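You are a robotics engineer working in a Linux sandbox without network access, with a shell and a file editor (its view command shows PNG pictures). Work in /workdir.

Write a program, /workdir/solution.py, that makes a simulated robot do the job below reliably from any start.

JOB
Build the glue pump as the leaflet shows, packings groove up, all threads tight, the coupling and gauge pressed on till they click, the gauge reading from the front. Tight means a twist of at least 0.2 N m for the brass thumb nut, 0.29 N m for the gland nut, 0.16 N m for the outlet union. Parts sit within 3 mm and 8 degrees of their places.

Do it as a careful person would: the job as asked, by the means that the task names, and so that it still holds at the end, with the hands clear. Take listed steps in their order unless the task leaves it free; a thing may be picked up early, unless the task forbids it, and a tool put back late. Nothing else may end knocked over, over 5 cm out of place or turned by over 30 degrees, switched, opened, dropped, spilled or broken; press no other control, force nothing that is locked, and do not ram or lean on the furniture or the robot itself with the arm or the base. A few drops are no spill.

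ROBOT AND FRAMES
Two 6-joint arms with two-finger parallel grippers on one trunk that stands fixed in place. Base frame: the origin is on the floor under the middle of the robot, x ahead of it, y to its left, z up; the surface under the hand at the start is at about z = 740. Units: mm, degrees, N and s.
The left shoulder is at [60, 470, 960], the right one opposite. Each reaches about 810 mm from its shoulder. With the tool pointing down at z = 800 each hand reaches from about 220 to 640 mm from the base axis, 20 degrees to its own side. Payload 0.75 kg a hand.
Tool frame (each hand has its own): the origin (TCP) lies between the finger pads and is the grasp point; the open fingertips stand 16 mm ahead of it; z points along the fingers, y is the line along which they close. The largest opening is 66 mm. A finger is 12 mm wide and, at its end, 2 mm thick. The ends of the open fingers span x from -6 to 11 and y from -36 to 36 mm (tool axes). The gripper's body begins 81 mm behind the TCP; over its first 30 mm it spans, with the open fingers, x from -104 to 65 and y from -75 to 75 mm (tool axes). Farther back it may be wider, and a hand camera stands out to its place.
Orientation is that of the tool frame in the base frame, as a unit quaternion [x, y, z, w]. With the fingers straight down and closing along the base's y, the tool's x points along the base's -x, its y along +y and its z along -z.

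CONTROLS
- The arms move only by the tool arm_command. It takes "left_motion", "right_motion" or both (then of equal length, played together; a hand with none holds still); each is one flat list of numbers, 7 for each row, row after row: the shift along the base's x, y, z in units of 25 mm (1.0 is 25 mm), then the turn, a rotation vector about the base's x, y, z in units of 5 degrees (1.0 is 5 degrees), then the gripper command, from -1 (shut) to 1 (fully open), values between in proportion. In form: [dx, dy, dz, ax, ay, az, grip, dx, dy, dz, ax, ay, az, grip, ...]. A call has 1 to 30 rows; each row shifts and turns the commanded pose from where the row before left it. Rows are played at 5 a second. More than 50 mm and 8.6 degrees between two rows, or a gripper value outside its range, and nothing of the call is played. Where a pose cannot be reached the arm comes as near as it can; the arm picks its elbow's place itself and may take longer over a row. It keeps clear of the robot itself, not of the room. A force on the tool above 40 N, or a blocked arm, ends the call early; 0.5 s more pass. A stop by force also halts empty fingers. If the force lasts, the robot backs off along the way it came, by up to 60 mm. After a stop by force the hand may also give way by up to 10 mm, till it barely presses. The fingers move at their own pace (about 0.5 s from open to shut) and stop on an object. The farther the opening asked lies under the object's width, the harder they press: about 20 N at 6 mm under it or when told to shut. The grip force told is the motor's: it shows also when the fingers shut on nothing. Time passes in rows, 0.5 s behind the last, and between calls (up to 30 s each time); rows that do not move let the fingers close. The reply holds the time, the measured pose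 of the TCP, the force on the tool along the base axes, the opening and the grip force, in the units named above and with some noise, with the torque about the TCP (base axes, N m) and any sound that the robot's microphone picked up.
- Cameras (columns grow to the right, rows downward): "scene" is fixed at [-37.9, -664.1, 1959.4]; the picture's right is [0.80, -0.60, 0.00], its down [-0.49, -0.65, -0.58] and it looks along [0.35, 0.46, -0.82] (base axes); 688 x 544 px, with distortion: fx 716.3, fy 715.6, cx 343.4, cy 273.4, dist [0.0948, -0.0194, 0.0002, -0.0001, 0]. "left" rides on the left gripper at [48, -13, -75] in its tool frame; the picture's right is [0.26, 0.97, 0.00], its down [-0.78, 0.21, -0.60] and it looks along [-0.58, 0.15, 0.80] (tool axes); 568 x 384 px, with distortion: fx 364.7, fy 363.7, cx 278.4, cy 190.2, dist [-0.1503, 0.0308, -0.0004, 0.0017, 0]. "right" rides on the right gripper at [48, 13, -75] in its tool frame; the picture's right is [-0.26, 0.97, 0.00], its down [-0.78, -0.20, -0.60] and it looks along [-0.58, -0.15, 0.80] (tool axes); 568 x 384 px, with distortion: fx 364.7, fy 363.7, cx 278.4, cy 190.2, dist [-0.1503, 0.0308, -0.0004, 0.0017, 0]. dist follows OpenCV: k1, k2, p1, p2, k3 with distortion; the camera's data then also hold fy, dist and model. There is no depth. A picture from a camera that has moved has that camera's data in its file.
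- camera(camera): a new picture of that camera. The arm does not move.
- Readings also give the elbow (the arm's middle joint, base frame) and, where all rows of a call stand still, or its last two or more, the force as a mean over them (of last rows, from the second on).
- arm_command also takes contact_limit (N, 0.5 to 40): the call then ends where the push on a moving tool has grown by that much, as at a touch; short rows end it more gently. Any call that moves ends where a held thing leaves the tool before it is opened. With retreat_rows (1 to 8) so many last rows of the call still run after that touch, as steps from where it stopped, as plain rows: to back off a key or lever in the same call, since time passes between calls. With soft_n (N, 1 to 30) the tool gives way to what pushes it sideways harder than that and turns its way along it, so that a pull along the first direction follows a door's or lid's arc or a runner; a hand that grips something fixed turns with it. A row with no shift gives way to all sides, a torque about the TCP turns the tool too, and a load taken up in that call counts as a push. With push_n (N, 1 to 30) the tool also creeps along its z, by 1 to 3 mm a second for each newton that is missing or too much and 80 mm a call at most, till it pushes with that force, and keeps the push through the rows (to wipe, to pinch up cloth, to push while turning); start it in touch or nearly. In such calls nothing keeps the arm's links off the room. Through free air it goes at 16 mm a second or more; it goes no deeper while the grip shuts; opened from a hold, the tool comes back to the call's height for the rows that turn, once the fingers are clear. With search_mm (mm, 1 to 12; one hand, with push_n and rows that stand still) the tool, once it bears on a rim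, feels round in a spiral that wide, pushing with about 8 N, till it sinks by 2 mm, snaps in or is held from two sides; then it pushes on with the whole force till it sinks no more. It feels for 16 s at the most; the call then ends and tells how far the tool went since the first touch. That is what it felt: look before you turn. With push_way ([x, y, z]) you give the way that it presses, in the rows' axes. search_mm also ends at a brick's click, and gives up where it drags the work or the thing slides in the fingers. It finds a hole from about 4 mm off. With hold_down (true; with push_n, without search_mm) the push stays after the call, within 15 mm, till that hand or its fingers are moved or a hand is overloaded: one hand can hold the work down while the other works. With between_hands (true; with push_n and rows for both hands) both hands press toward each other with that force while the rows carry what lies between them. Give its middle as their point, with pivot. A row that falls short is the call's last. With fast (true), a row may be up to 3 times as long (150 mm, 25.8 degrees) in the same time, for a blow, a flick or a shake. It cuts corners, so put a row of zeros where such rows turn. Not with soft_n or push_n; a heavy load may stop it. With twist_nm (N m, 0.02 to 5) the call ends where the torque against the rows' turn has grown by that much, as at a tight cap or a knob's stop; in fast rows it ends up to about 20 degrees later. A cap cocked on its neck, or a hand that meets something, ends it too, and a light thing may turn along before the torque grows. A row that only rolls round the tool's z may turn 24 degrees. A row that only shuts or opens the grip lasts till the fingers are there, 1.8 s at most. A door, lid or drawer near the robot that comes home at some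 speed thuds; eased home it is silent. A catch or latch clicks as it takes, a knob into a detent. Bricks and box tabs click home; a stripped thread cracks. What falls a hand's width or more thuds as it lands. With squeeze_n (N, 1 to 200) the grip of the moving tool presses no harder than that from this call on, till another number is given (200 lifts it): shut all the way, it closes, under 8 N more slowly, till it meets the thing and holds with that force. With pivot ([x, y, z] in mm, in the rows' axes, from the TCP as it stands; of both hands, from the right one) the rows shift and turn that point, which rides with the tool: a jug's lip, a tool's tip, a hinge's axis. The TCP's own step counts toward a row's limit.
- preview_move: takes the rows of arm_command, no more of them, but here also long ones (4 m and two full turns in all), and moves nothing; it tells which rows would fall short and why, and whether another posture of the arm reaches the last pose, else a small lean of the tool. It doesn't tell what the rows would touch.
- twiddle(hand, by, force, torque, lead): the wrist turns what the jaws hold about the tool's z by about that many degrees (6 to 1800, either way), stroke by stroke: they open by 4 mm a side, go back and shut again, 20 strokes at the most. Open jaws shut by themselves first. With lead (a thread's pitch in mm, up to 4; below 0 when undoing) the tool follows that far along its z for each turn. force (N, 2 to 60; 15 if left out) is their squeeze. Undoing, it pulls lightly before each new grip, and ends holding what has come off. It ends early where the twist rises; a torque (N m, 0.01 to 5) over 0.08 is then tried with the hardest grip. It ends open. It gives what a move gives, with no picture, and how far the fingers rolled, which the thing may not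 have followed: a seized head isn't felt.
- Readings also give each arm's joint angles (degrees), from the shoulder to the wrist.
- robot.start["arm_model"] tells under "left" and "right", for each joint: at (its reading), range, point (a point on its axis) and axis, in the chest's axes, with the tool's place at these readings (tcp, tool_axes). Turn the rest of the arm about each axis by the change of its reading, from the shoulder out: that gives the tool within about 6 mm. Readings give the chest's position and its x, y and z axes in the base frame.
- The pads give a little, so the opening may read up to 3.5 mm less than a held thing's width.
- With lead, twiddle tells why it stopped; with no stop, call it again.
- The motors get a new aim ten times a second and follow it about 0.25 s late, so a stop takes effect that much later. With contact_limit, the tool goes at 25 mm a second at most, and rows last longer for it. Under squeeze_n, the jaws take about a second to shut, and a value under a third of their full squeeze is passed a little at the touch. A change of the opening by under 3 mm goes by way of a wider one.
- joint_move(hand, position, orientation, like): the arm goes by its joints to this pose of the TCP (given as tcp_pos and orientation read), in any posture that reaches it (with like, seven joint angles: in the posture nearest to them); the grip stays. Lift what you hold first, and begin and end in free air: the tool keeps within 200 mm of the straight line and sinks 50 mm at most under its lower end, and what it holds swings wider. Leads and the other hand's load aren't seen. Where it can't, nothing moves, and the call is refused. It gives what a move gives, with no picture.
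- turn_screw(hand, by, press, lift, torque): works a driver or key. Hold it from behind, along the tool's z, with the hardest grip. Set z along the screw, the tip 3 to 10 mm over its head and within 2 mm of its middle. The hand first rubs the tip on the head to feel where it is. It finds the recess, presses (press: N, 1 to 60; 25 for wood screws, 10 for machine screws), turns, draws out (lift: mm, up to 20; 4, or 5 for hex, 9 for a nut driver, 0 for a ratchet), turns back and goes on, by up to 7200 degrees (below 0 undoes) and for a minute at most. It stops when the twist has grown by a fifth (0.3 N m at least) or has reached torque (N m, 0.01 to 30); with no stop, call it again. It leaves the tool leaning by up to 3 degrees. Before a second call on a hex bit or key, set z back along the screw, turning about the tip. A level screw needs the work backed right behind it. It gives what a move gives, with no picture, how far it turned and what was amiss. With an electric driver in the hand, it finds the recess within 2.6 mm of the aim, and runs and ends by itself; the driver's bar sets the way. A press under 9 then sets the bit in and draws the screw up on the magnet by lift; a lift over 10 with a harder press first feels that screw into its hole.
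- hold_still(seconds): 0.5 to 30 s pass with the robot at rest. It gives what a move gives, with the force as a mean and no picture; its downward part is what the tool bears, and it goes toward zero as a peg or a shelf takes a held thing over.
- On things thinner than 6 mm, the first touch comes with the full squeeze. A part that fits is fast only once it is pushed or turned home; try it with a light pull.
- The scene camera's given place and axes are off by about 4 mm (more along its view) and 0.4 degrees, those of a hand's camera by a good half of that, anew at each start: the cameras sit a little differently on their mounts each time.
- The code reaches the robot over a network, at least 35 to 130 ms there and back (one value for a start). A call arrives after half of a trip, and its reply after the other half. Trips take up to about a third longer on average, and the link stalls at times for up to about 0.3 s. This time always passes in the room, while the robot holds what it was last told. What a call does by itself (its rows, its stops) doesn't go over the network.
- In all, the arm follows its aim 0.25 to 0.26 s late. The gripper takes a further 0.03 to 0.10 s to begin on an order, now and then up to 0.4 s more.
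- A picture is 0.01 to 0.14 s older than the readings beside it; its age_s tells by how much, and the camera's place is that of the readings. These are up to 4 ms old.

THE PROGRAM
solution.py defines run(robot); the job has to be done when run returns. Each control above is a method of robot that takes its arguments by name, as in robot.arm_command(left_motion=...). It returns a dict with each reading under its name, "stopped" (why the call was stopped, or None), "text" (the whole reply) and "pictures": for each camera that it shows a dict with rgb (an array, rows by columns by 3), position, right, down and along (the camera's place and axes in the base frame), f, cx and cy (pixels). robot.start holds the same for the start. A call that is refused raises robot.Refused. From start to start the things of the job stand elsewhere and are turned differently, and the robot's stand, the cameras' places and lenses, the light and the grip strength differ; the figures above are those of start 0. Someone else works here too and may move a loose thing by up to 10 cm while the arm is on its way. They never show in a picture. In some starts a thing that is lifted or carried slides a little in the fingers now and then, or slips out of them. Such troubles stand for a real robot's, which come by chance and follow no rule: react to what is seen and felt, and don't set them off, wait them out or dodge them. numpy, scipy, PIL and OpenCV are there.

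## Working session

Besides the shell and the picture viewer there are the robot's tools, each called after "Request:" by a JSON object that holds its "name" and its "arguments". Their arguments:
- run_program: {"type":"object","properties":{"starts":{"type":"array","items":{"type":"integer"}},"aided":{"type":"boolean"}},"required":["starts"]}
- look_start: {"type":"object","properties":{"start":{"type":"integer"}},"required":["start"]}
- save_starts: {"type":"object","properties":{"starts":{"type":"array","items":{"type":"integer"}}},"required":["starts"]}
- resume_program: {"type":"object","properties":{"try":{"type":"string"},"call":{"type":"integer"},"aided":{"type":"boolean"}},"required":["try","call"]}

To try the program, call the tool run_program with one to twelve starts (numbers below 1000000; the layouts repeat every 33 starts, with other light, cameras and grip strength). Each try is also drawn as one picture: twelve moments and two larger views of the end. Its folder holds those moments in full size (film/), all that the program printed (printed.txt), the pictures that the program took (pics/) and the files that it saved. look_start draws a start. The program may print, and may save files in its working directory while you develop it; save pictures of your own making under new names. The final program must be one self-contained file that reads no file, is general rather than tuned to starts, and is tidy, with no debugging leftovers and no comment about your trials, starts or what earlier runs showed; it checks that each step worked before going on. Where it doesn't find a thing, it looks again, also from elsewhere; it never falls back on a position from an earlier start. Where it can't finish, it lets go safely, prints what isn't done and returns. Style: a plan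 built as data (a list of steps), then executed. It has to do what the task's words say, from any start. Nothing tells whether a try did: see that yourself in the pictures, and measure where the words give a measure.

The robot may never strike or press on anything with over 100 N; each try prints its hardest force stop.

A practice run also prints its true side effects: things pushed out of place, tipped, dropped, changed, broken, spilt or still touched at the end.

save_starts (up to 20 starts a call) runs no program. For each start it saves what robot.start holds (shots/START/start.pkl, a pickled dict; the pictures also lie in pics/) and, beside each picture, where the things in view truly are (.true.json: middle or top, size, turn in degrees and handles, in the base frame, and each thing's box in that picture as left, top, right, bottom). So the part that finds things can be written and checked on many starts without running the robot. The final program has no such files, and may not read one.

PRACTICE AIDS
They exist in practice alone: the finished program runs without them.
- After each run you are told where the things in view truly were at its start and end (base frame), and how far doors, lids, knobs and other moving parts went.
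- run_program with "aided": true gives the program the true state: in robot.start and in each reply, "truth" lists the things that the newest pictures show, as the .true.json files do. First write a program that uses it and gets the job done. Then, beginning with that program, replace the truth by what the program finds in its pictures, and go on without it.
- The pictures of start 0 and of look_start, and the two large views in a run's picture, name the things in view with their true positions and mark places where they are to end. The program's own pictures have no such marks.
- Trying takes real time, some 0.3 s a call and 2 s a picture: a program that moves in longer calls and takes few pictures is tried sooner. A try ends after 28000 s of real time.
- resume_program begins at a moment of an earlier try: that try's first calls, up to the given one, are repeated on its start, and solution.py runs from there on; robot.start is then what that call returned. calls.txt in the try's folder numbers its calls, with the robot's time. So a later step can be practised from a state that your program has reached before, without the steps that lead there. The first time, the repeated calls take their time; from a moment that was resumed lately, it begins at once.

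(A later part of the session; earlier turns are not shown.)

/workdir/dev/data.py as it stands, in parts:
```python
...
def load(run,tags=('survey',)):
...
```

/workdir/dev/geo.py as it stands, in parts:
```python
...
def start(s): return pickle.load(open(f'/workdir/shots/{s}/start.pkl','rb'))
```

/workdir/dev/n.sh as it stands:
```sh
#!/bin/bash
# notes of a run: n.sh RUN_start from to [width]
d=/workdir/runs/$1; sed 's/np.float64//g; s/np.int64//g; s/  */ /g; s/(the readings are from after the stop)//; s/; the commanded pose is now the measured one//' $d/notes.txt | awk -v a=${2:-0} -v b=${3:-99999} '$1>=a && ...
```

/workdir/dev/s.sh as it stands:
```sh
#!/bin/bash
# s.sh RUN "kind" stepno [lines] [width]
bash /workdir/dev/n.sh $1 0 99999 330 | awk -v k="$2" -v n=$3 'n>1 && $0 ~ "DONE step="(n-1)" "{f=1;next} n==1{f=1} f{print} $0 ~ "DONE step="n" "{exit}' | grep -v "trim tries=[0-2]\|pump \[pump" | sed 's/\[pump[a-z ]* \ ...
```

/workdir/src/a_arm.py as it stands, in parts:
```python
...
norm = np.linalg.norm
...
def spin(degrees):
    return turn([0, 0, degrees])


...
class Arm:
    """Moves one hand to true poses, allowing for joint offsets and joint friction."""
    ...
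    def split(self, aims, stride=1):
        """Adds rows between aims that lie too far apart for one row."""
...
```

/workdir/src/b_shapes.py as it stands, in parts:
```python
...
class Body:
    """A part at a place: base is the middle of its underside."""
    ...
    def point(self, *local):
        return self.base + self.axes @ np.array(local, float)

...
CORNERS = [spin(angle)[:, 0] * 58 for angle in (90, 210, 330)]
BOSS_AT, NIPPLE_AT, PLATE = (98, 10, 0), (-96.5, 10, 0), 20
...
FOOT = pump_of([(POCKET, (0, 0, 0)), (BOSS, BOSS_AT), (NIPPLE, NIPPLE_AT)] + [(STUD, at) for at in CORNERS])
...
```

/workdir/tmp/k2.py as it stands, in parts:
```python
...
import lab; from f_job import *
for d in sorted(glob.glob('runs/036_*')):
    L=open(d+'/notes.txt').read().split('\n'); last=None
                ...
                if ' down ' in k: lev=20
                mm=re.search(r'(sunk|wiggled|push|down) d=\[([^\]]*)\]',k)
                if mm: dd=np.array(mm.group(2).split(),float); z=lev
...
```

```bash
cd /workdir; for s in 1 6 11 31 35 57 60; do echo "=== $s"; bash dev/s.sh 036_start$s x 7 200 150 | grep  "plan.*None\|held\|hover\|sunk\|wiggled\|inspect\|TROUBLE\|down\|push" ; done
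```

```text
=== 1
246 plan kind=top casting arm=left lean=8 cost=4.25 relay=None
254 held s0.63 v0.56 moved=[-0.3 0.1 0.6] tilt=[ 0.1 -0.1 0.2] #34
259 hover d=[ 0.6 -0.6 4.3] F=[-1.3 1.3 2.7] op=34.70
260 sunk d=[-0.8 0.8 -4.6] F=[-3.6 3.3 1.6] op=34.70
262 hover d=[ 0.4 -0.1 3.8] F=[ 0.7 -1.0 3.6] op=34.70
263 sunk d=[-1.0 1.2 -6.5] F=[-1.5 0.4 3.8] op=34.70
264 down d=[0.6 0.0 1.0] F=[ 2.3 -3.1 5.2] op=34.60
265 push d=[ 0.3 0.2 -0.1] F=[-5.6 4.9 9.1] op=34.60
271 inspect s0.70 v0.90 Ps0.00 d=[ 0.3 -0.3 -0.1] tilt=0.35 =casting(426,110,111 t0 y27) #37
=== 6
214 plan kind=top casting arm=left lean=15 cost=12.37 relay=None
225 held s0.67 v0.41 moved=[-0.7 0.5 1.0] tilt=[-0.1 -0.1 -0.7] #32
230 hover d=[0.2 0.0 1.9] F=[-7.4 6.2 -1.3] op=35.50
231 sunk d=[ 0.7 0.5 -5.3] F=[-13.8 13.9 -3.8] op=35.50
239 hover d=[-0.1 -0.4 1.7] F=[-2.9 2.8 0.8] op=35.50
240 sunk d=[ 0.4 -0.6 -2.3] F=[ 0.8 -0.2 4.6] op=35.50
242 wiggled d=[-0.5 3.6 -9.4] F=[ 4.0 -1.9 2.0] op=35.40
243 down d=[2.3 0.3 7.6] F=[ 11.7 -10.4 1.8] op=35.50
244 push d=[ 0.5 0.8 -1.4] F=[-11.8 12.7 1.7] op=35.50
249 inspect s0.56 v0.94 Ps0.00 d=[-0.4 -0.5 0.3] tilt=0.21 =casting(470,81,111 t0 y-82) #35
=== 11
240 plan kind=top casting arm=left lean=15 cost=18.18 relay=None
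251 held s0.73 v0.37 moved=[0.4 0.0 0.5] tilt=[-0.4 0.2 -0.4] #34
260 hover d=[ 0.1 -0.3 -1.0] F=[-5.5 5.8 -2.0] op=35.50
261 sunk d=[ 0.9 0.3 -3.6] F=[-15.4 13.3 -3.7] op=35.50
270 hover d=[ 0.5 -0.0 0.4] F=[-1.0 1.2 1.3] op=35.50
271 sunk d=[ 0.9 -0.5 -0.9] F=[ 1.2 -1.1 4.4] op=35.50
273 wiggled d=[-1.1 2.8 -9.3] F=[-1.4 2.0 2.4] op=35.50
274 down d=[-0.0 1.0 2.6] F=[ 1.9 -0.8 5.2] op=35.50
275 push d=[ 0.7 -0.0 0.3] F=[ 1.7 -0.7 10.1] op=35.50
280 inspect s0.63 v0.95 Ps0.00 d=[ 0.3 -0.8 0.0] tilt=0.51 =casting(486,90,111 t0 y-75) #37
=== 31
224 plan kind=top casting arm=left lean=22 cost=35.75 relay=None
236 held s0.60 v0.47 moved=[-2.5 1.0 0.2] tilt=[ 1.1 -0.8 2.9] #32
244 hover d=[-0.2 0.4 -2.5] F=[-6.2 6.0 -1.2] op=34.50
245 sunk d=[-0.1 -0.4 -5.2] F=[ 3.4 -5.2 3.5] op=34.50
249 hover d=[-0.5 -0.1 -0.8] F=[-15.5 18.2 -3.0] op=34.50
250 sunk d=[ 0.8 0.5 -3.2] F=[-9.7 11.1 -1.2] op=34.50
252 wiggled d=[ -0.0 1.6 -13.5] F=[-8.9 10.3 -1.0] op=34.40
253 down d=[0.2 1.1 3.4] F=[ 17.9 -18.8 -2.9] op=34.40
254 push d=[ 1.2 0.4 -0.5] F=[ 6.0 -5.8 10.8] op=34.40
259 inspect s0.64 v0.95 Ps0.00 d=[-0.0 0.0 -0.1] tilt=0.55 =casting(461,27,111 t0 y29) #35
=== 35
220 plan kind=top casting arm=left lean=15 cost=14.42 relay=None
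231 held s0.62 v0.55 moved=[0.6 0.2 1.6] tilt=[-0.0 0.1 -0.4] #32
240 hover d=[-0.3 0.0 -0.8] F=[-4.0 3.0 0.7] op=35.40
241 sunk d=[ 2.1 -0.5 -1.4] F=[0.1 0.2 2.5] op=35.40
243 wiggled d=[ -2.1 0.1 -11.5] F=[ 5.1 -4.8 3.4] op=35.40
250 hover d=[ 0.3 -0.5 1.4] F=[0.4 0.2 2.5] op=35.40
251 sunk d=[ 0.8 -0.7 -2.8] F=[-1.6 1.2 2.4] op=35.40
253 wiggled d=[ -1.4 0.7 -10.7] F=[-2.6 3.6 2.1] op=35.40
254 down d=[-0.2 0.1 1.1] F=[ 0.9 -2.3 6.9] op=35.40
255 push d=[ 0.4 -0.1 0.6] F=[ 3.6 -6.0 13.1] op=35.40
260 inspect s0.60 v0.95 Ps0.00 d=[ 0.1 -0.3 0.2] tilt=0.32 =casting(422,156,111 t0 y-6) #35
=== 57
251 plan kind=top casting arm=left lean=15 cost=17.90 relay=None
262 held s0.65 v0.48 moved=[-1.3 0.7 1.1] tilt=[ 0.3 -0.6 0.9] #43
272 hover d=[-0.0 0.5 -2.1] F=[-3.7 4.1 -0.5] op=34.80
273 sunk d=[ 0.9 0.0 -3.4] F=[-13.7 12.8 -3.7] op=34.80
275 wiggled d=[ -2.6 3.3 -16.7] F=[-3.6 3.4 -0.6] op=34.80
286 hover d=[ 0.5 -0.1 -0.9] F=[-8.1 6.1 -1.2] op=34.50
287 sunk d=[ 0.7 0.1 -3.2] F=[-11.2 9.9 -2.5] op=34.50
289 wiggled d=[ -1.1 2.5 -12.5] F=[-14.1 10.9 -4.5] op=34.50
290 down d=[-0.4 1.7 6.3] F=[ 17.3 -12.9 0.1] op=34.50
291 push d=[0.0 1.8 5.8] F=[-17.2 14.0 7.8] op=34.50
293 wiggled d=[-0.8 1.8 0.0] F=[-2.5 2.1 0.8] op=34.30
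298 inspect s0.61 v0.94 Ps0.00 d=[-0.5 0.2 -0.2] tilt=0.21 =casting(490,113,111 t0 y33) #46
=== 60
269 plan kind=top casting arm=left lean=0 cost=0.57 relay=None
283 held s0.57 v0.44 moved=[-0.4 -1.6 2.4] tilt=[ 0.4 -0.2 0.3] #39
294 hover d=[-0.1 0.6 3.4] F=[-5.2 6.7 -1.0] op=35.00
295 sunk d=[ 1.6 -1.3 -2.6] F=[-0.6 1.2 3.3] op=35.00
297 wiggled d=[-1.3 1.2 -9.4] F=[ 0.3 -0.6 1.0] op=35.00
300 hover d=[ 0.4 -0.3 2.9] F=[-3.2 2.6 1.5] op=35.00
301 sunk d=[-0.7 0.4 -3.8] F=[ 1.9 -1.6 5.6] op=35.00
302 down d=[-0.9 -1.8 2.0] F=[ 3.1 -5.9 6.8] op=34.80
303 push d=[-1.1 -1.3 0.3] F=[ 0.0 -1.5 6.5] op=34.80
308 inspect s0.58 v0.90 Ps0.00 d=[ 0.1 -0.0 -0.0] tilt=0.30 =casting(375,111,111 t0 y-92) #42
```

```bash
cd /workdir; sed -i 's/(sunk|wiggled|push|down) d=/(sunk|wiggled|push|down) +d=/; s/runs\/036_\*/runs\/03[36]_*/' tmp/k2.py; python3 tmp/k2.py 2>&1 | tail -40; cat tmp/h1.py
```

```text
033_start0 left lean 14 h=26.9 ok      [ 32.3  29.7 -78.8] [-16.4 -57.2 -65.8] [-64.9  29.9 -53.6]
033_start12 left lean 16 h=19.4 ok      [-67.2  30.9 -57.6] [ 29.5  30.9 -84.8] [-19.1 -56.1 -72.4]
033_start13 left lean -1 h=26.7 ok      [-49.2  17.7 -70.3] [ 48.9  39.2 -67.9] [ 18.4 -56.6 -68.4]
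033_start18 left lean -2 h=25.1 TROUBLE [ 48.7 -41.4 -69.8] [-49.4 -20.3 -72.9] [ 18.0  54.2 -71.9]
033_start18 left lean -1 h=25.3 TROUBLE [ 47.1 -40.7 -70.5] [-51.2 -19.8 -71.8] [ 16.0  54.8 -71.6]
033_start18 left lean 1 h=24.1 TROUBLE [-53.9  17.8 -70.6] [ 44.4  38.5 -73.0] [ 13.2 -57.0 -71.9]
033_start18 left lean 4 h=24.6 TROUBLE [-59.3  18.2 -67.6] [ 38.8  38.7 -74.5] [  7.5 -56.7 -71.8]
033_start18 left lean 1 h=24.0 TROUBLE [-54.7  17.0 -71.4] [ 43.5  38.3 -73.4] [ 12.8 -57.4 -71.9]
033_start18 left lean -1 h=24.9 TROUBLE [-48.3 -19.5 -72.1] [ 18.6  55.4 -70.9] [ 50.0 -40.0 -70.1]
033_start18 left lean 0 h=24.9 TROUBLE [-51.1 -18.5 -70.7] [ 16.4  55.9 -70.9] [ 47.1 -39.8 -71.1]
033_start18 left lean 0 h=25.1 TROUBLE [-51.0 -18.9 -70.6] [ 16.6  55.4 -71.0] [ 47.1 -40.3 -70.8]
033_start19 left lean 15 h=18.5 ok      [-67.9  30.4 -58.9] [ 29.2  30.7 -84.7] [-19.4 -56.4 -72.9]
033_start2 left lean -1 h=25.0 TROUBLE [-51.5  18.3 -72.8] [ 46.6  39.4 -70.1] [ 15.8 -56.2 -71.2]
033_start2 left lean -1 h=24.3 TROUBLE [-52.4  17.5 -73.4] [ 45.9  38.4 -70.8] [ 14.8 -57.1 -71.8]
033_start2 left lean -2 h=24.0 TROUBLE [-51.9  18.0 -73.7] [ 46.4  38.6 -71.1] [ 15.1 -56.8 -71.9]
033_start2 left lean -1 h=24.6 TROUBLE [ 48.3 -38.6 -69.8] [-50.0 -17.8 -72.4] [ 17.2  56.9 -70.9]
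033_start2 left lean -1 h=24.6 TROUBLE [ 47.5 -38.6 -69.7] [-50.7 -17.2 -72.3] [ 16.9  57.1 -71.0]
033_start2 left lean -2 h=24.1 TROUBLE [ 48.1 -38.5 -69.9] [-50.1 -17.7 -73.2] [ 17.1  57.0 -71.5]
033_start2 left lean -1 h=24.4 TROUBLE [-51.8  18.4 -72.9] [ 46.4  39.4 -70.4] [ 15.4 -56.2 -71.5]
033_start2 left lean -2 h=24.1 TROUBLE [-51.8  18.2 -73.3] [ 46.5  38.8 -70.7] [ 15.2 -56.6 -71.6]
033_start2 left lean -2 h=24.1 TROUBLE [-51.9  17.9 -73.5] [ 46.4  38.6 -70.6] [ 15.2 -56.9 -71.5]
033_start24 left lean 16 h=18.5 ok      [-69.9  28.8 -57.9] [ 26.7  29.3 -85.3] [-21.1 -57.9 -71.4]
033_start27 left lean -2 h=23.3 TROUBLE [-50.3  17.8 -73.3] [ 48.0  38.3 -70.6] [ 16.6 -57.1 -71.2]
033_start27 left lean -2 h=25.5 ok      [-50.5  16.6 -71.5] [ 47.7  37.2 -67.9] [ 16.5 -58.2 -68.9]
033_start28 left lean 22 h=25.2 ok      [-57.1  47.6 -50.3] [ 27.4   6.3 -85.6] [-48.2 -52.3 -55.0]
033_start3 left lean 14 h=26.4 ok      [-16.8  57.7 -66.0] [ 31.9 -29.4 -78.0] [-65.5 -29.3 -53.4]
033_start5 left lean 36 h=47.9 TROUBLE [-50.3  47.5 -20.1] [ 23.8   6.2 -73.9] [-42.8 -52.4 -26.8]
Traceback (most recent call last):
  File "/workdir/tmp/k2.py", line 19, in <module>
    print(d[5:],v.arm.name,'lean %.0f'%np.degrees(np.arcsin(-axes[2,0])),'h=%.1f'%(z+dd[2]),'TROUBLE' if 'TROUBLE' in k else 'ok     ',*[(pump.point(x,y,121)-pos)@axes for x,y,_ in CORNERS])
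                                                                                   ~^~~~~~
TypeError: unsupported operand type(s) for +: 'NoneType' and 'float'
import sys,pickle; sys.path[:0]=['/workdir/dev','/workdir/src']
import lab; from f_job import *; from sheet import sheet
D=pickle.load(open('/workdir/runs/035_start13/hand.pkl','rb'))
ims=[]; SIDE=float(sys.argv[1])
for op,b,(at,ax),rgb,eye,axes,f,m,lens in D:
    v=View.__new__(View); v.eye,v.axes,v.focus,v.middle,v.lens=eye,axes,f,m,lens
    im=(255*(rgb[...,::-1]/255)**.5).astype(np.uint8).copy()
    for p in v.pixels(at+hand_points(round(op),SIDE)@ax.T): cv2.circle(im,tuple(int(x) for x in p),1,(255,0,255),-1)
    ims.append(im[::-1,::-1])
sheet(ims,3,'/workdir/tmp/a.jpg',1,[f'{d[0]} {d[1]}' for d in D])
```

```bash
cd /workdir; sed -i 's/runs\/03\[36\]_\*/runs\/036_*/' tmp/k2.py; python3 tmp/k2.py 2>&1 | tail -40; python3 -c "
import cv2
im=cv2.imread('runs/036_start6/film/08_894s.png'); a=cv2.resize(im[20:200,270:420],None,fx=5,fy=5,interpolation=cv2.INTER_CUBIC); b=cv2.resize(im[110:320,200:400],None,fx=900/210,fy=900/210,interpolation=cv2.INTER_CUBIC)
import numpy as np
o=np.hstack([a,b[:900]]); cv2.imwrite('tmp/a.jpg',(255*(o/255)**.5).astype('uint8'))"
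```

```text
036_start1 left lean -12 h=23.1 TROUBLE [ 52.5  50.1 -66.5] [ 52.7 -50.4 -66.4] [-32.6  -0.4 -84.2]
036_start1 left lean -12 h=23.1 ok      [ 52.4  50.6 -66.1] [ 52.7 -49.9 -66.4] [-32.6   0.2 -84.2]
036_start11 left lean -13 h=27.6 ok      [ 30.5 -57.4 -66.1] [-32.5  19.5 -80.3] [ 64.1  37.0 -58.7]
036_start16 right lean -13 h=22.3 ok      [-30.4 -18.8 -84.9] [ 32.6  58.2 -70.5] [ 66.0 -36.2 -62.5]
036_start26 left lean -12 h=20.0 ok      [ 32.1 -56.7 -70.1] [-30.7  20.7 -83.3] [ 66.3  37.5 -62.9]
036_start31 left lean -13 h=22.6 ok      [ 40.5 -53.8 -67.6] [-33.8  11.6 -84.3] [ 58.6  44.9 -63.4]
036_start35 left lean -13 h=26.7 ok      [ 49.5  50.5 -60.1] [ 49.2 -50.0 -60.4] [-35.6   0.5 -79.2]
036_start4 left lean -13 h=23.9 TROUBLE [-34.6   0.5 -82.9] [ 50.8  50.0 -64.2] [ 49.8 -50.4 -63.6]
036_start4 left lean -14 h=25.4 TROUBLE [-31.8  -0.4 -82.3] [ 52.4  50.3 -61.5] [ 52.7 -50.2 -60.6]
036_start4 left lean -13 h=24.9 TROUBLE [-34.4   0.6 -82.3] [ 50.5  50.7 -63.0] [ 50.3 -49.7 -62.5]
036_start4 left lean -11 h=21.5 ok      [-35.6  -0.6 -80.1] [ 49.7  49.8 -64.2] [ 49.9 -50.6 -63.3]
036_start57 left lean -12 h=22.7 ok      [ 50.5 -49.0 -65.3] [-34.5   1.2 -83.6] [ 50.3  51.5 -64.5]
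036_start6 left lean -13 h=26.9 ok      [ 63.2  37.4 -56.4] [ 29.6 -57.0 -64.2] [-33.2  20.1 -79.0]
036_start60 left lean -13 h=26.4 ok      [ 48.9  50.8 -59.6] [ 48.7 -49.7 -60.3] [-36.0   0.9 -79.3]
036_start9 left lean -13 h=22.6 ok      [ 51.9 -51.2 -64.5] [-32.9  -1.1 -83.9] [ 51.9  49.2 -64.9]
```

View /workdir/tmp/a.jpg

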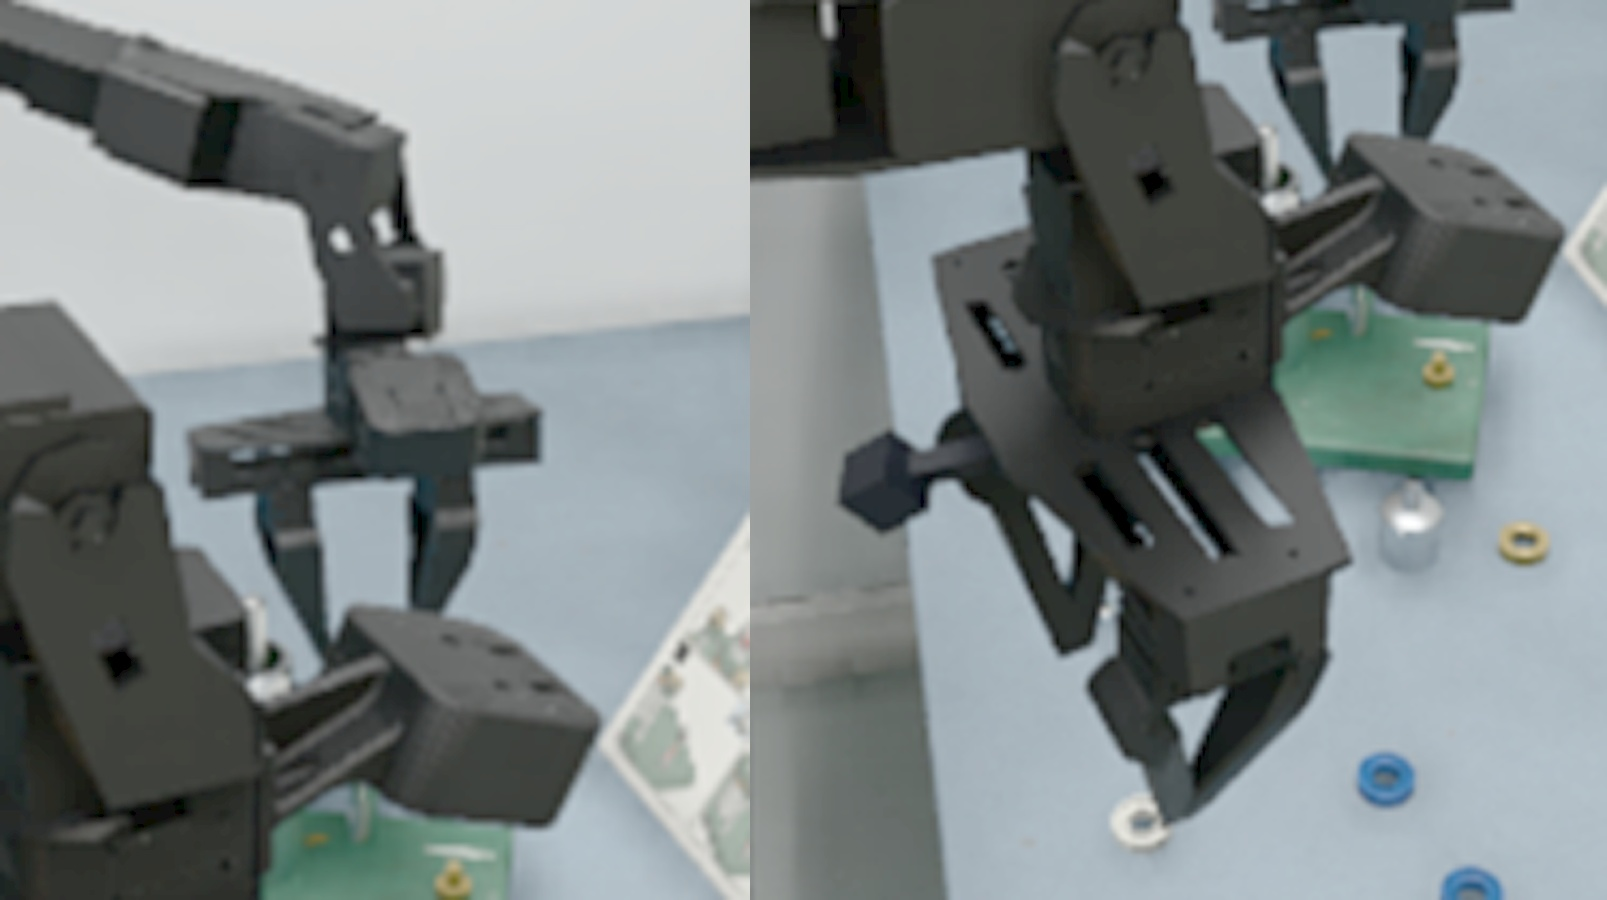

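```bash
cd /workdir; cat dev/mock.py; cat > tmp/k3.py <<'E'
import sys,glob,pickle,json; sys.path[:0]=['/workdir/dev','/workdir/src']
import lab; from f_job import *
class R: pass
rows=[]
for s in range(33):
    r=R(); r.start=pickle.load(open(f'shots/{s}/start.pkl','rb')); arms=[Arm(r,n,[]) for n in('left','right')]
    T={}
    for f in glob.glob(f'shots/{s}/pics/*.true.json'):
        j=json.load(open(f))
        for t in (j if isinstance(j,list) else j['things']): T[t['name'],tuple(np.round(t['centre']))]=t
    foot=[t for t in T.values() if t['name']=='pump foot'][0]
    ax=spin(foot['yaw']); b=Body(FOOT,np.r_[foot['centre'][:2],740]-13.3*ax[:,1],ax)
    pts=[(0,0,0),*CORNERS,BOSS_AT,NIPPLE_AT]
    d=np.array([[norm((b.point(*p)-a.shoulder)[:2]) for p in pts] for a in arms])
    near=[]
    for t in T.values():
        if t is foot: continue
        l=(np.array(t['centre'])-b.base)@ax; g=np.maximum(abs(l[:2]-[0,11])-[122,60],0)
        if norm(g)<75: near.append((t['name'].split()[-1][:5],int(norm(g))))
    rows.append((d.min(0)[0],s,b.base[:2].round(),round(foot['yaw']),d.min(0).round(),d.argmin(0),sorted(near,key=lambda n:n[1])[:4]))
for r in sorted(rows,key=lambda r:-r[0]): print(*r[1:])
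a=arms[0]; print(a.points, a.limits)
E
python3 tmp/k3.py
```

```text
"""offline dry run of the planner: no contacts, no vision"""
import sys,pickle,json,glob,time,os,builtins; sys.path[:0]=['/workdir/dev','/workdir/src']
import lab; from f_job import *
import f_job,c_sight,e_hands,a_arm
KIND={n:lab.KINDS[k] for n,k in lab.NAMES.items()}
def things(s):
    T={}
    for f in glob.glob(f'/workdir/shots/{s}/pics/*.true.json'):
        d=json.load(open(f))
        for t in (d if isinstance(d,list) else d['things']): T[t['name'],round(t['centre'][0]/4),round(t['centre'][1]/4)]=t
    return list(T.values())
class Mock:
    class Refused(Exception): pass
    def __init__(s,n):
        s.start=pickle.load(open(f'/workdir/shots/{n}/start.pkl','rb')); s.start.setdefault('text',''); s.k={h:Arm(s,h,[]) for h in('left','right')}
        s.q={h:a.joints.copy() for h,a in s.k.items()}; s.c={h:a.forward(a.joints)[:2] for h,a in s.k.items()}; s.a=dict(s.q); s.op={h:66. for h in s.k}; s.t=0; s.n=0; s.job=None; s.worst={}
    def reply(s,text=''):
        r=dict(stopped=None,text=text,clock=round(s.t))
        for h,a in s.k.items():
            p,R,_=a.forward(s.q[h]); r.update({h+'_tcp_pos':p,h+'_orientation':Rotation.from_matrix(R).as_quat(),h+'_joint angles':np.insert(s.q[h],2,0).tolist(),h+'_opening':s.op[h],h+'_contact_force':np.zeros(3),h+'_wrist_torque':np.zeros(3),h+'_finger_force':0})
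        return r
    def move(s,h):
        a=s.k[h]; s.a[h]=a.inverse(*s.c[h],s.a[h]); sh=a.shares(s.q[h]); c=s.a[h]-sh[0]*a.SAG; s.q[h]=np.clip(s.q[h],c-sh[1]*a.FRICTION,c+sh[1]*a.FRICTION)
        s.bad('limit',-np.minimum(s.a[h]-a.limits[:,0],a.limits[:,1]-s.a[h]).min()); s.bad('body',into_body(a,s.q[h]).min(0).max()-3)
        if s.job and s.job.world.parts:
            p,R,_=a.forward(s.q[h]); P=p+hand_points(s.op[h],a.side)@R.T; W=s.job.world; x,y,r,top=pillars_of(s.job.bodies()).T[:,:,None]
            far=(np.hypot(x-p[0],y-p[1])>35)[:,0]
            s.bad('hit',-np.maximum(np.hypot(P[:,0]-x,P[:,1]-y)-r,P[:,2]-top)[far].min()+2)
            s.bad('wall',P[:,1].max()-W.wall+5); s.bad('leaflet',-(W.distances(W.from_leaflet,P)+np.minimum((P[:,2]-TABLE)/5,40))[P[:,2]<1010].min(initial=99)); s.bad('table',TABLE-P[:,2].min())
    def bad(s,k,v):
        if v>0: s.worst[k]=max(s.worst.get(k,0),round(v))
    def arm_command(s,left_motion=None,right_motion=None,fast=False,**kw):
        h='left' if left_motion else 'right'; rows=np.reshape(left_motion or right_motion,(-1,7)); s.n+=1; m=3 if fast else 1
        assert len(rows)<=30
        if (norm(rows[:,:3],axis=1)*25>50*m).any() or (norm(rows[:,3:6],axis=1)*5>8.6*m).any(): raise s.Refused('row too long')
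        for r in rows:
            p,R=s.c[h]; s.c[h]=(p+r[:3]*25,turn(r[3:6]*5)@R); s.op[h]=(r[6]+1)*33 or s.width; s.move(h); s.t+=.2
        s.t+=.6; r=s.reply()
        if 'twist_nm' in kw and s.job.turned>360*s.step.thread[0]-100: r['stopped']='the torque grew'
        return r
    def joint_move(s,hand,position,orientation,like):
        s.c[hand]=np.array(position),Rotation.from_quat(orientation).as_matrix(); s.move(hand); s.t+=1; return s.reply()
    def hold_still(s,seconds): return s.reply()
    def camera(s,camera):
        a=s.k[camera]; p,R,_=a.forward(s.q[camera]); C=R@a.mount[1]; s.pics+=1
        return dict(pictures={camera:dict(s.start['pictures'][camera],position=p+R@a.mount[0],right=C[:,0],down=C[:,1],along=C[:,2])})
    pics=0; width=20
def fit(self,guess,others=(),*a,near=None,**kw):
    b=Body(guess.kind,guess.base,guess.axes); b.support=.1 if guess.kind in SUNKEN and kw.get('doubt',[0])[0]==.7 else .6; b.shown=self.edges(b,others,8,near)[3] if kw.get('doubt',[0])[0]!=.7 or guess.base[2]<TABLE+ROB[0].step.at[2]+1 else 0; return b
ROB=[None]
View.fit=fit; World.find_heading=staticmethod(lambda *a:None)
View.needle=lambda self,g:np.arange(360)==int(NEEDLE+heading(g.axes[:,0]))%360
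Arm.twist=lambda s:1.; Grip.holds=lambda s,o:True; Arm.is_empty=lambda s:False
def survey(job):
    M=job.robot; W=job.world; T=things(M.layout); rng=np.random.default_rng(M.layout)
    for a in job.arms: a.regain_aim(); a.go(a.swing(*job.listed_pose(a,*PARK))); job.look(a)
    for t in T:
        k=KIND.get(t['name'])
        if k:
            ax=spin(t['yaw']); b=np.r_[t['centre'][:2],TABLE]-(ax@[0,11,0] if k is FOOT else 0)
            if sum(p.kind is k for p in W.parts)<LOOSE.get(k,1) and all(norm(p.base-b)>10 for p in W.parts): W.parts.append(Body(k,b,ax))
    for k,c in LOOSE.items():
        while sum(p.kind is k for p in W.parts)<c:
            b=np.r_[rng.uniform(230,540),rng.uniform(-400,550),TABLE]
            if all(norm(p.base-b)>p.kind.radius+k.radius+35 for p in W.parts): W.parts.append(Body(k,b,spin(rng.uniform(0,360))))
    W.pump=next(p for p in W.parts if p.kind is FOOT)
    W.marked=W.bare
    W.wall=max(max(p.base[1] for p in W.parts)+70,600); F=W.pump.base; leaf=(W.GRID[...,0]>max(F[0]+170,575))&(abs(W.GRID[...,1]-F[1])<150)
    for p in W.parts: leaf&=norm(W.GRID-p.base,axis=2)>70
    W.from_leaflet=(ndimage.distance_transform_edt(~leaf)-ndimage.distance_transform_edt(leaf))*5; W.from_clutter=W.from_leaflet*0+99
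Job.survey=survey
def dry(n,verbose):
    M=ROB[0]=Mock(n); M.layout=n; job=M.job=Job(M); out=[]; st={'turned':0}
    def note(tag,view=None,*b,**kw):
        if tag=='plan': out.append(f"{kw['arm'][0]}{kw['lean']}:{kw['cost']:.0f}{'R' if kw['relay'] is not None else ''}")
        if tag=='strokes': out.append(f"S{kw['arm'][0]}{kw['lean']}/{kw['first']-kw['last']}:{kw['cost']:.0f}"); st['turned']=0
        if tag=='stroke': st['turned']=kw['turned']
        if tag=='TROUBLE': out.append('!'+str(kw['why']))
        if tag in('aim','pick') and b[0].shown<(.15 if tag=='aim' else .6): out.append(f'{tag}{b[0].shown:.2f}')
    builtins.note=note; Arm.push=lambda s,*a:s.heard.append('snap') if job.placed else None
    job.survey(); t0=time.time(); line=[]
    for step in PLAN:
        M.worst={}; M.step=step; out.clear(); M.width=GRIPS[step.kind].width
        try: job.carry_out(step)
        except Impasse as t: out.append('FAIL '+str(t)); job.load=job.placed=None; job.world.pump.kind=pump_of([*job.world.pump.kind.pieces,(step.kind,step.at)])
        line.append(step.kind.name.split()[-1][:4]+' '+' '.join(out)+(str(M.worst).replace("'",'').replace(' ','') if M.worst else ''))
    print(n,f't={M.t:.0f} calls={M.n} pics={M.pics} cpu={time.time()-t0:.0f} |',' | '.join(line),flush=True)
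if __name__=='__main__':
    builtins.print_=print; f_job.print=lambda *a:None
    for n in sys.argv[1:]: dry(int(n),0)
5 [551.0  11.0] -87 [672.0 713.0 616.0 633.0 635.0 614.0] [0 0 0 1 1 0] [('ball', 49), ('nut', 51), ('gaske', 56), ('packi', 59)]
14 [539.0  -0.0] -85 [671.0 710.0 614.0 617.0 622.0 608.0] [1 0 0 1 1 0] [('pisto', 70)]
10 [504.0 -43.0] -1 [616.0 637.0 560.0 633.0 695.0 560.0] [1 0 1 1 1 1] [('nut', 47), ('cylin', 55), ('packi', 60)]
16 [501.0 -41.0] 88 [615.0 577.0 602.0 661.0 600.0 542.0] [1 1 1 0 0 1] [('nut', 35), ('ball', 41), ('packi', 44)]
31 [469.0  14.0] -90 [612.0 652.0 556.0 576.0 569.0 552.0] [0 0 0 1 1 0] [('nut', 51), ('packi', 65), ('nut', 69), ('ring', 74)]
28 [455.0  15.0] -86 [602.0 639.0 545.0 569.0 566.0 535.0] [0 0 0 1 1 0] [('nut', 52), ('nut', 53), ('packi', 55), ('cylin', 60)]
0 [433.0  -0.0] 23 [600.0 545.0 542.0 632.0 624.0 523.0] [1 0 1 1 0 1] [('ball', 51)]
24 [499.0 100.0] -87 [574.0 617.0 519.0 590.0 651.0 521.0] [0 0 0 0 0 0] []
30 [452.0  62.0] 18 [566.0 514.0 573.0 614.0 606.0 521.0] [0 0 0 0 0 0] [('pisto', 70)]
11 [471.0  87.0] -75 [562.0 595.0 504.0 592.0 644.0 489.0] [0 0 0 0 1 0] [('nut', 55)]
15 [432.0  51.0] -99 [560.0 606.0 506.0 572.0 559.0 513.0] [0 0 0 0 1 0] [('ball', 46), ('cage', 57), ('packi', 62), ('seat', 65)]
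3 [431.0  55.0] -73 [557.0 583.0 499.0 590.0 597.0 476.0] [0 0 0 1 1 0] [('nut', 57), ('nut', 63), ('gaske', 71)]
6 [456.0  79.0] 158 [556.0 581.0 593.0 499.0 472.0 650.0] [0 0 0 0 0 0] [('ring', 51)]
29 [419.0  64.0] 20 [542.0 488.0 554.0 588.0 576.0 505.0] [0 0 0 0 0 0] [('nut', 50), ('packi', 56)]
20 [439.0  83.0] -158 [542.0 596.0 537.0 497.0 522.0 594.0] [0 0 0 0 0 0] []
26 [461.0 106.0] -74 [541.0 574.0 483.0 571.0 631.0 468.0] [0 0 0 0 0 0] [('ball', 40), ('packi', 43), ('nut', 63)]
23 [359.0  22.0] -86 [538.0 569.0 480.0 518.0 505.0 463.0] [0 0 0 1 1 0] [('packi', 42), ('cage', 52), ('nut', 52), ('cylin', 53)]
18 [435.0  96.0] 90 [530.0 490.0 586.0 518.0 458.0 595.0] [0 0 0 0 0 1] [('nut', 39), ('seat', 45), ('ball', 53), ('nut', 55)]
1 [432.0  97.0] -94 [527.0 572.0 472.0 541.0 600.0 477.0] [0 0 0 0 1 0] [('ball', 36), ('packi', 58)]
17 [459.0 129.0] -90 [525.0 570.0 470.0 538.0 600.0 476.0] [0 0 0 0 0 0] [('ball', 45), ('cage', 55), ('cylin', 66)]
7 [401.0  87.0] -95 [513.0 556.0 457.0 529.0 572.0 460.0] [0 0 0 0 1 0] [('packi', 61)]
22 [422.0 110.0] -97 [511.0 558.0 457.0 522.0 583.0 467.0] [0 0 0 0 0 0] [('ball', 33), ('nut', 43), ('cylin', 59)]
25 [466.0 163.0] 68 [509.0 454.0 552.0 527.0 483.0 534.0] [0 0 0 0 0 0] []
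21 [440.0 133.0] -178 [507.0 549.0 527.0 451.0 449.0 587.0] [0 0 0 0 0 0] [('nut', 56), ('pisto', 58), ('cylin', 70)]
8 [469.0 189.0] 154 [496.0 508.0 543.0 443.0 401.0 593.0] [0 0 0 0 0 0] [('packi', 52)]
13 [407.0 116.0] -102 [496.0 545.0 445.0 503.0 563.0 459.0] [0 0 0 0 0 0] [('nut', 57), ('pisto', 61)]
9 [429.0 139.0] 176 [496.0 533.0 520.0 438.0 430.0 580.0] [0 0 0 0 0 0] [('ball', 63), ('cylin', 71), ('ball', 74)]
19 [384.0 100.0] -91 [492.0 532.0 435.0 512.0 574.0 433.0] [0 0 0 0 0 0] [('ball', 33), ('nut', 37), ('cage', 59), ('packi', 61)]
32 [431.0 151.0] -100 [489.0 540.0 439.0 493.0 553.0 457.0] [0 0 0 0 0 0] [('ring', 50)]
2 [420.0 141.0] -126 [488.0 546.0 456.0 468.0 518.0 497.0] [0 0 0 0 0 0] [('packi', 57)]
12 [406.0 135.0] -91 [481.0 525.0 426.0 498.0 559.0 430.0] [0 0 0 0 0 0] [('nut', 50), ('ball', 74)]
4 [421.0 169.0] -91 [470.0 516.0 416.0 482.0 543.0 425.0] [0 0 0 0 0 0] [('ball', 46), ('cylin', 57)]
27 [360.0 111.0] -91 [467.0 507.0 410.0 489.0 551.0 407.0] [0 0 0 0 0 0] [('seat', 53), ('cylin', 63), ('nut', 71), ('nut', 74)]
[[  60.0  470.1  912.1]
 [  60.0  470.1  960.1]
 [  53.1  471.9 1265.9]
 [ 243.9  422.6 1231.7]
 [ 339.3  397.9 1214.7]
 [ 338.6  398.1 1109.9]] [[-175.0  175.0]
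 [-104.0   70.0]
 [   2.0  178.0]
 [-175.0  175.0]
 [-105.0  126.0]
 [-175.0  175.0]]
```

```bash
cd /workdir; grep " r n" runs/036_start11/follow.txt | sed 's/want=.*lead=/lead=/' | awk 'NR%4==0' | cut -c1-170 | tail -42; grep -c joint_move runs/036_start11/replies.txt; grep joint_move runs/036_start11/replies.txt | cut -c1-50
```

```text
29 r n8 lead=0.20,-1.95,0.21,-0.04,-0.27,0.53 sag=0.07,-1.33,-0.32,-0.14,-0.03,0.25 fr=0.14,1.04,0.46,0.20,0.22,0.27 q=53.66,5.87,94.39,-5.17,93.71,-21.20
37 r n8 lead=-0.14,-0.17,-1.13,0.16,0.61,-0.05 sag=-0.01,-1.15,-0.55,-0.03,0.21,0.06 fr=0.14,1.00,0.52,0.18,0.32,0.10 q=2.65,20.34,77.10,14.32,87.18,71.40
45 r n8 lead=-0.19,-1.11,-0.30,0.13,0.57,0.06 sag=-0.04,-1.17,-0.50,0.02,0.14,0.12 fr=0.14,0.98,0.29,0.10,0.33,0.10 q=11.38,-19.87,114.22,-0.01,85.29,-3.90
293 r n2 lead=-0.07,-3.16,-0.30,0.04,-0.30,-0.05 sag=-0.03,-1.68,-0.01,0.02,-0.42,0.06 fr=0.10,1.27,0.29,0.04,0.20,0.09 q=38.45,46.14,72.52,4.31,40.80,-2.80
299 r n22 lead=-0.41,-1.53,0.37,0.21,-0.12,-0.50 sag=-0.15,-1.37,0.07,-0.03,-0.15,-0.14 fr=0.20,1.27,0.26,0.22,0.06,0.28 q=10.92,-19.21,113.40,3.31,85.61,-4.80
648 r n15 lead=0.17,-0.88,0.74,0.01,-0.81,-0.03 sag=-0.09,-1.78,0.32,-0.14,-0.49,0.07 fr=0.24,1.18,0.31,0.06,0.16,0.09 q=51.30,42.05,61.07,-1.50,49.19,7.80
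786 r n18 lead=-0.18,-0.16,0.72,-0.34,-0.80,0.04 sag=-0.33,-1.77,0.38,-0.25,-0.43,-0.24 fr=0.20,1.23,0.33,0.04,0.33,0.28 q=14.47,9.73,136.03,3.79,35.10,3.20
797 r n3 lead=0.10,-3.06,0.65,-0.24,-0.84,0.15 sag=-0.04,-1.83,0.40,-0.22,-0.78,-0.00 fr=0.24,1.29,0.12,0.05,0.15,0.09 q=58.71,37.69,90.10,4.70,52.71,-2.20
890 r n4 lead=-0.22,-0.92,1.32,-0.53,-1.27,0.38 sag=-0.07,-2.25,0.92,-0.39,-0.90,-0.05 fr=0.22,1.06,0.30,0.09,0.41,0.37 q=29.25,21.20,123.44,3.62,36.07,-1.60
900 r n2 lead=0.21,-3.46,1.21,-0.16,-1.33,-0.01 sag=0.04,-2.42,1.17,-0.27,-1.31,-0.12 fr=0.29,1.20,0.10,0.04,0.14,0.32 q=61.10,34.53,93.50,4.30,52.29,0.60
946 r n4 lead=0.09,-3.45,1.39,-0.23,-1.64,0.03 sag=-0.09,-2.47,1.50,-0.29,-1.61,0.08 fr=0.35,1.31,0.14,0.06,0.22,0.23 q=41.44,31.21,99.11,3.21,50.11,-0.20
953 r n15 lead=-0.44,-2.15,0.88,-0.28,-0.17,-0.23 sag=-0.06,-2.43,1.00,-0.26,-1.13,0.03 fr=0.35,1.26,0.10,0.04,0.50,0.24 q=10.70,-19.06,114.40,3.40,84.77,-5.20
1092 r n9 lead=0.63,-1.36,1.74,-0.44,-2.33,0.57 sag=0.21,-2.43,1.42,-0.42,-1.81,0.59 fr=0.35,1.23,0.31,0.04,0.41,0.20 q=61.29,42.78,79.60,3.60,58.50,-0.20
1154 r n11 lead=0.58,-0.92,1.69,-2.42,-1.88,2.64 sag=0.15,-2.70,1.54,-0.95,-1.70,0.66 fr=0.35,1.64,0.38,0.38,0.37,0.66 q=66.70,44.26,80.86,-12.60,28.04,27.90
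1172 r n1 lead=0.29,-1.59,1.91,-0.23,-2.23,0.45 sag=0.15,-2.45,2.21,-0.53,-2.29,0.43 fr=0.21,1.08,0.33,0.11,0.33,0.40 q=44.56,50.94,62.78,4.89,38.60,-14.50
1189 r n5 lead=-0.09,-3.95,0.90,0.82,-0.23,-0.61 sag=0.11,-2.00,1.58,-0.30,-2.05,0.34 fr=0.25,1.12,0.25,0.27,0.18,0.46 q=43.85,55.23,43.84,1.99,58.92,-152.00
1194 r n26 lead=-0.04,-1.65,3.02,0.53,-2.82,-0.48 sag=0.11,-2.20,1.97,-0.05,-2.09,0.19 fr=0.25,1.08,0.35,0.38,0.18,0.55 q=42.70,51.41,60.01,12.20,41.30,-18.70
1214 r n3 lead=-0.04,-4.61,2.86,0.73,-2.92,-0.80 sag=0.05,-2.67,2.60,0.28,-2.39,-0.16 fr=0.20,1.32,0.18,0.30,0.08,0.34 q=42.67,52.81,56.83,12.79,44.42,-16.60
1219 r n2 lead=-0.13,-3.67,0.35,0.70,0.30,-0.45 sag=-0.06,-2.20,1.97,0.48,-2.18,-0.18 fr=0.12,1.35,0.10,0.15,0.06,0.36 q=44.16,53.11,44.74,2.89,58.33,-152.80
1231 r n4 lead=0.03,-4.15,1.76,0.44,-2.05,-0.38 sag=-0.04,-2.33,1.93,0.52,-2.14,-0.29 fr=0.12,1.33,0.18,0.14,0.12,0.19 q=42.62,50.46,59.53,12.50,43.94,-16.90
1245 r n3 lead=0.03,-4.39,2.21,0.32,-2.39,-0.20 sag=-0.01,-2.35,1.85,0.49,-2.07,-0.33 fr=0.12,1.32,0.25,0.13,0.15,0.21 q=42.50,52.05,58.42,13.80,44.10,-17.50
1250 r n15 lead=-0.88,-0.82,1.41,1.50,-0.74,-1.58 sag=-0.51,-2.38,1.23,1.15,-1.24,-0.96 fr=0.29,1.14,0.18,0.27,0.06,0.09 q=39.94,7.71,128.89,2.62,43.39,-110.20
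1264 r n18 lead=0.15,-1.66,2.29,1.06,-2.39,-1.00 sag=-0.29,-2.26,1.40,1.04,-0.78,-1.09 fr=0.34,1.02,0.48,0.06,0.50,0.09 q=40.43,49.72,59.65,19.91,46.76,-34.80
1273 r n1 lead=0.11,-3.31,4.82,0.68,-3.31,-0.99 sag=-0.03,-2.78,2.44,0.90,-1.83,-0.97 fr=0.15,0.84,0.10,0.18,0.06,0.20 q=40.57,63.43,32.28,17.69,69.26,-28.80
1284 r n5 lead=0.06,-3.57,-0.27,0.11,-0.41,0.02 sag=-0.04,-2.70,2.34,0.54,-1.67,-0.66 fr=0.16,0.89,0.25,0.04,0.06,0.09 q=59.86,55.68,39.11,7.59,57.02,-9.00
1294 r n2 lead=-0.07,-2.16,0.34,0.09,0.14,-0.23 sag=-0.02,-2.11,1.79,0.17,-1.11,-0.40 fr=0.15,1.20,0.10,0.22,0.06,0.22 q=57.88,23.78,110.42,-15.91,66.83,144.20
1299 r n1 lead=-0.14,-0.30,-1.07,-0.03,0.61,-0.03 sag=-0.06,-1.54,0.09,0.07,0.02,-0.16 fr=0.17,1.30,0.70,0.06,0.36,0.11 q=23.77,45.11,75.86,3.29,46.37,-1.20
1312 r n17 lead=0.48,-1.45,-0.07,-0.02,0.33,0.76 sag=0.33,-1.35,-0.49,-0.00,0.08,0.41 fr=0.04,1.22,0.47,0.04,0.25,0.09 q=9.93,-19.32,113.98,3.62,85.96,-6.30
8
1 joint_move {'hand': 'left', 'position': [377.040
2 joint_move {'hand': 'right', 'position': [390.94
505 joint_move {'hand': 'left', 'position': [533.0
622 joint_move {'hand': 'left', 'position': [443.4
764 joint_move {'hand': 'left', 'position': [467.8
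825 joint_move {'hand': 'left', 'position': [474.8
1066 joint_move {'hand': 'left', 'position': [479.
1281 joint_move {'hand': 'right', 'position': [498
```

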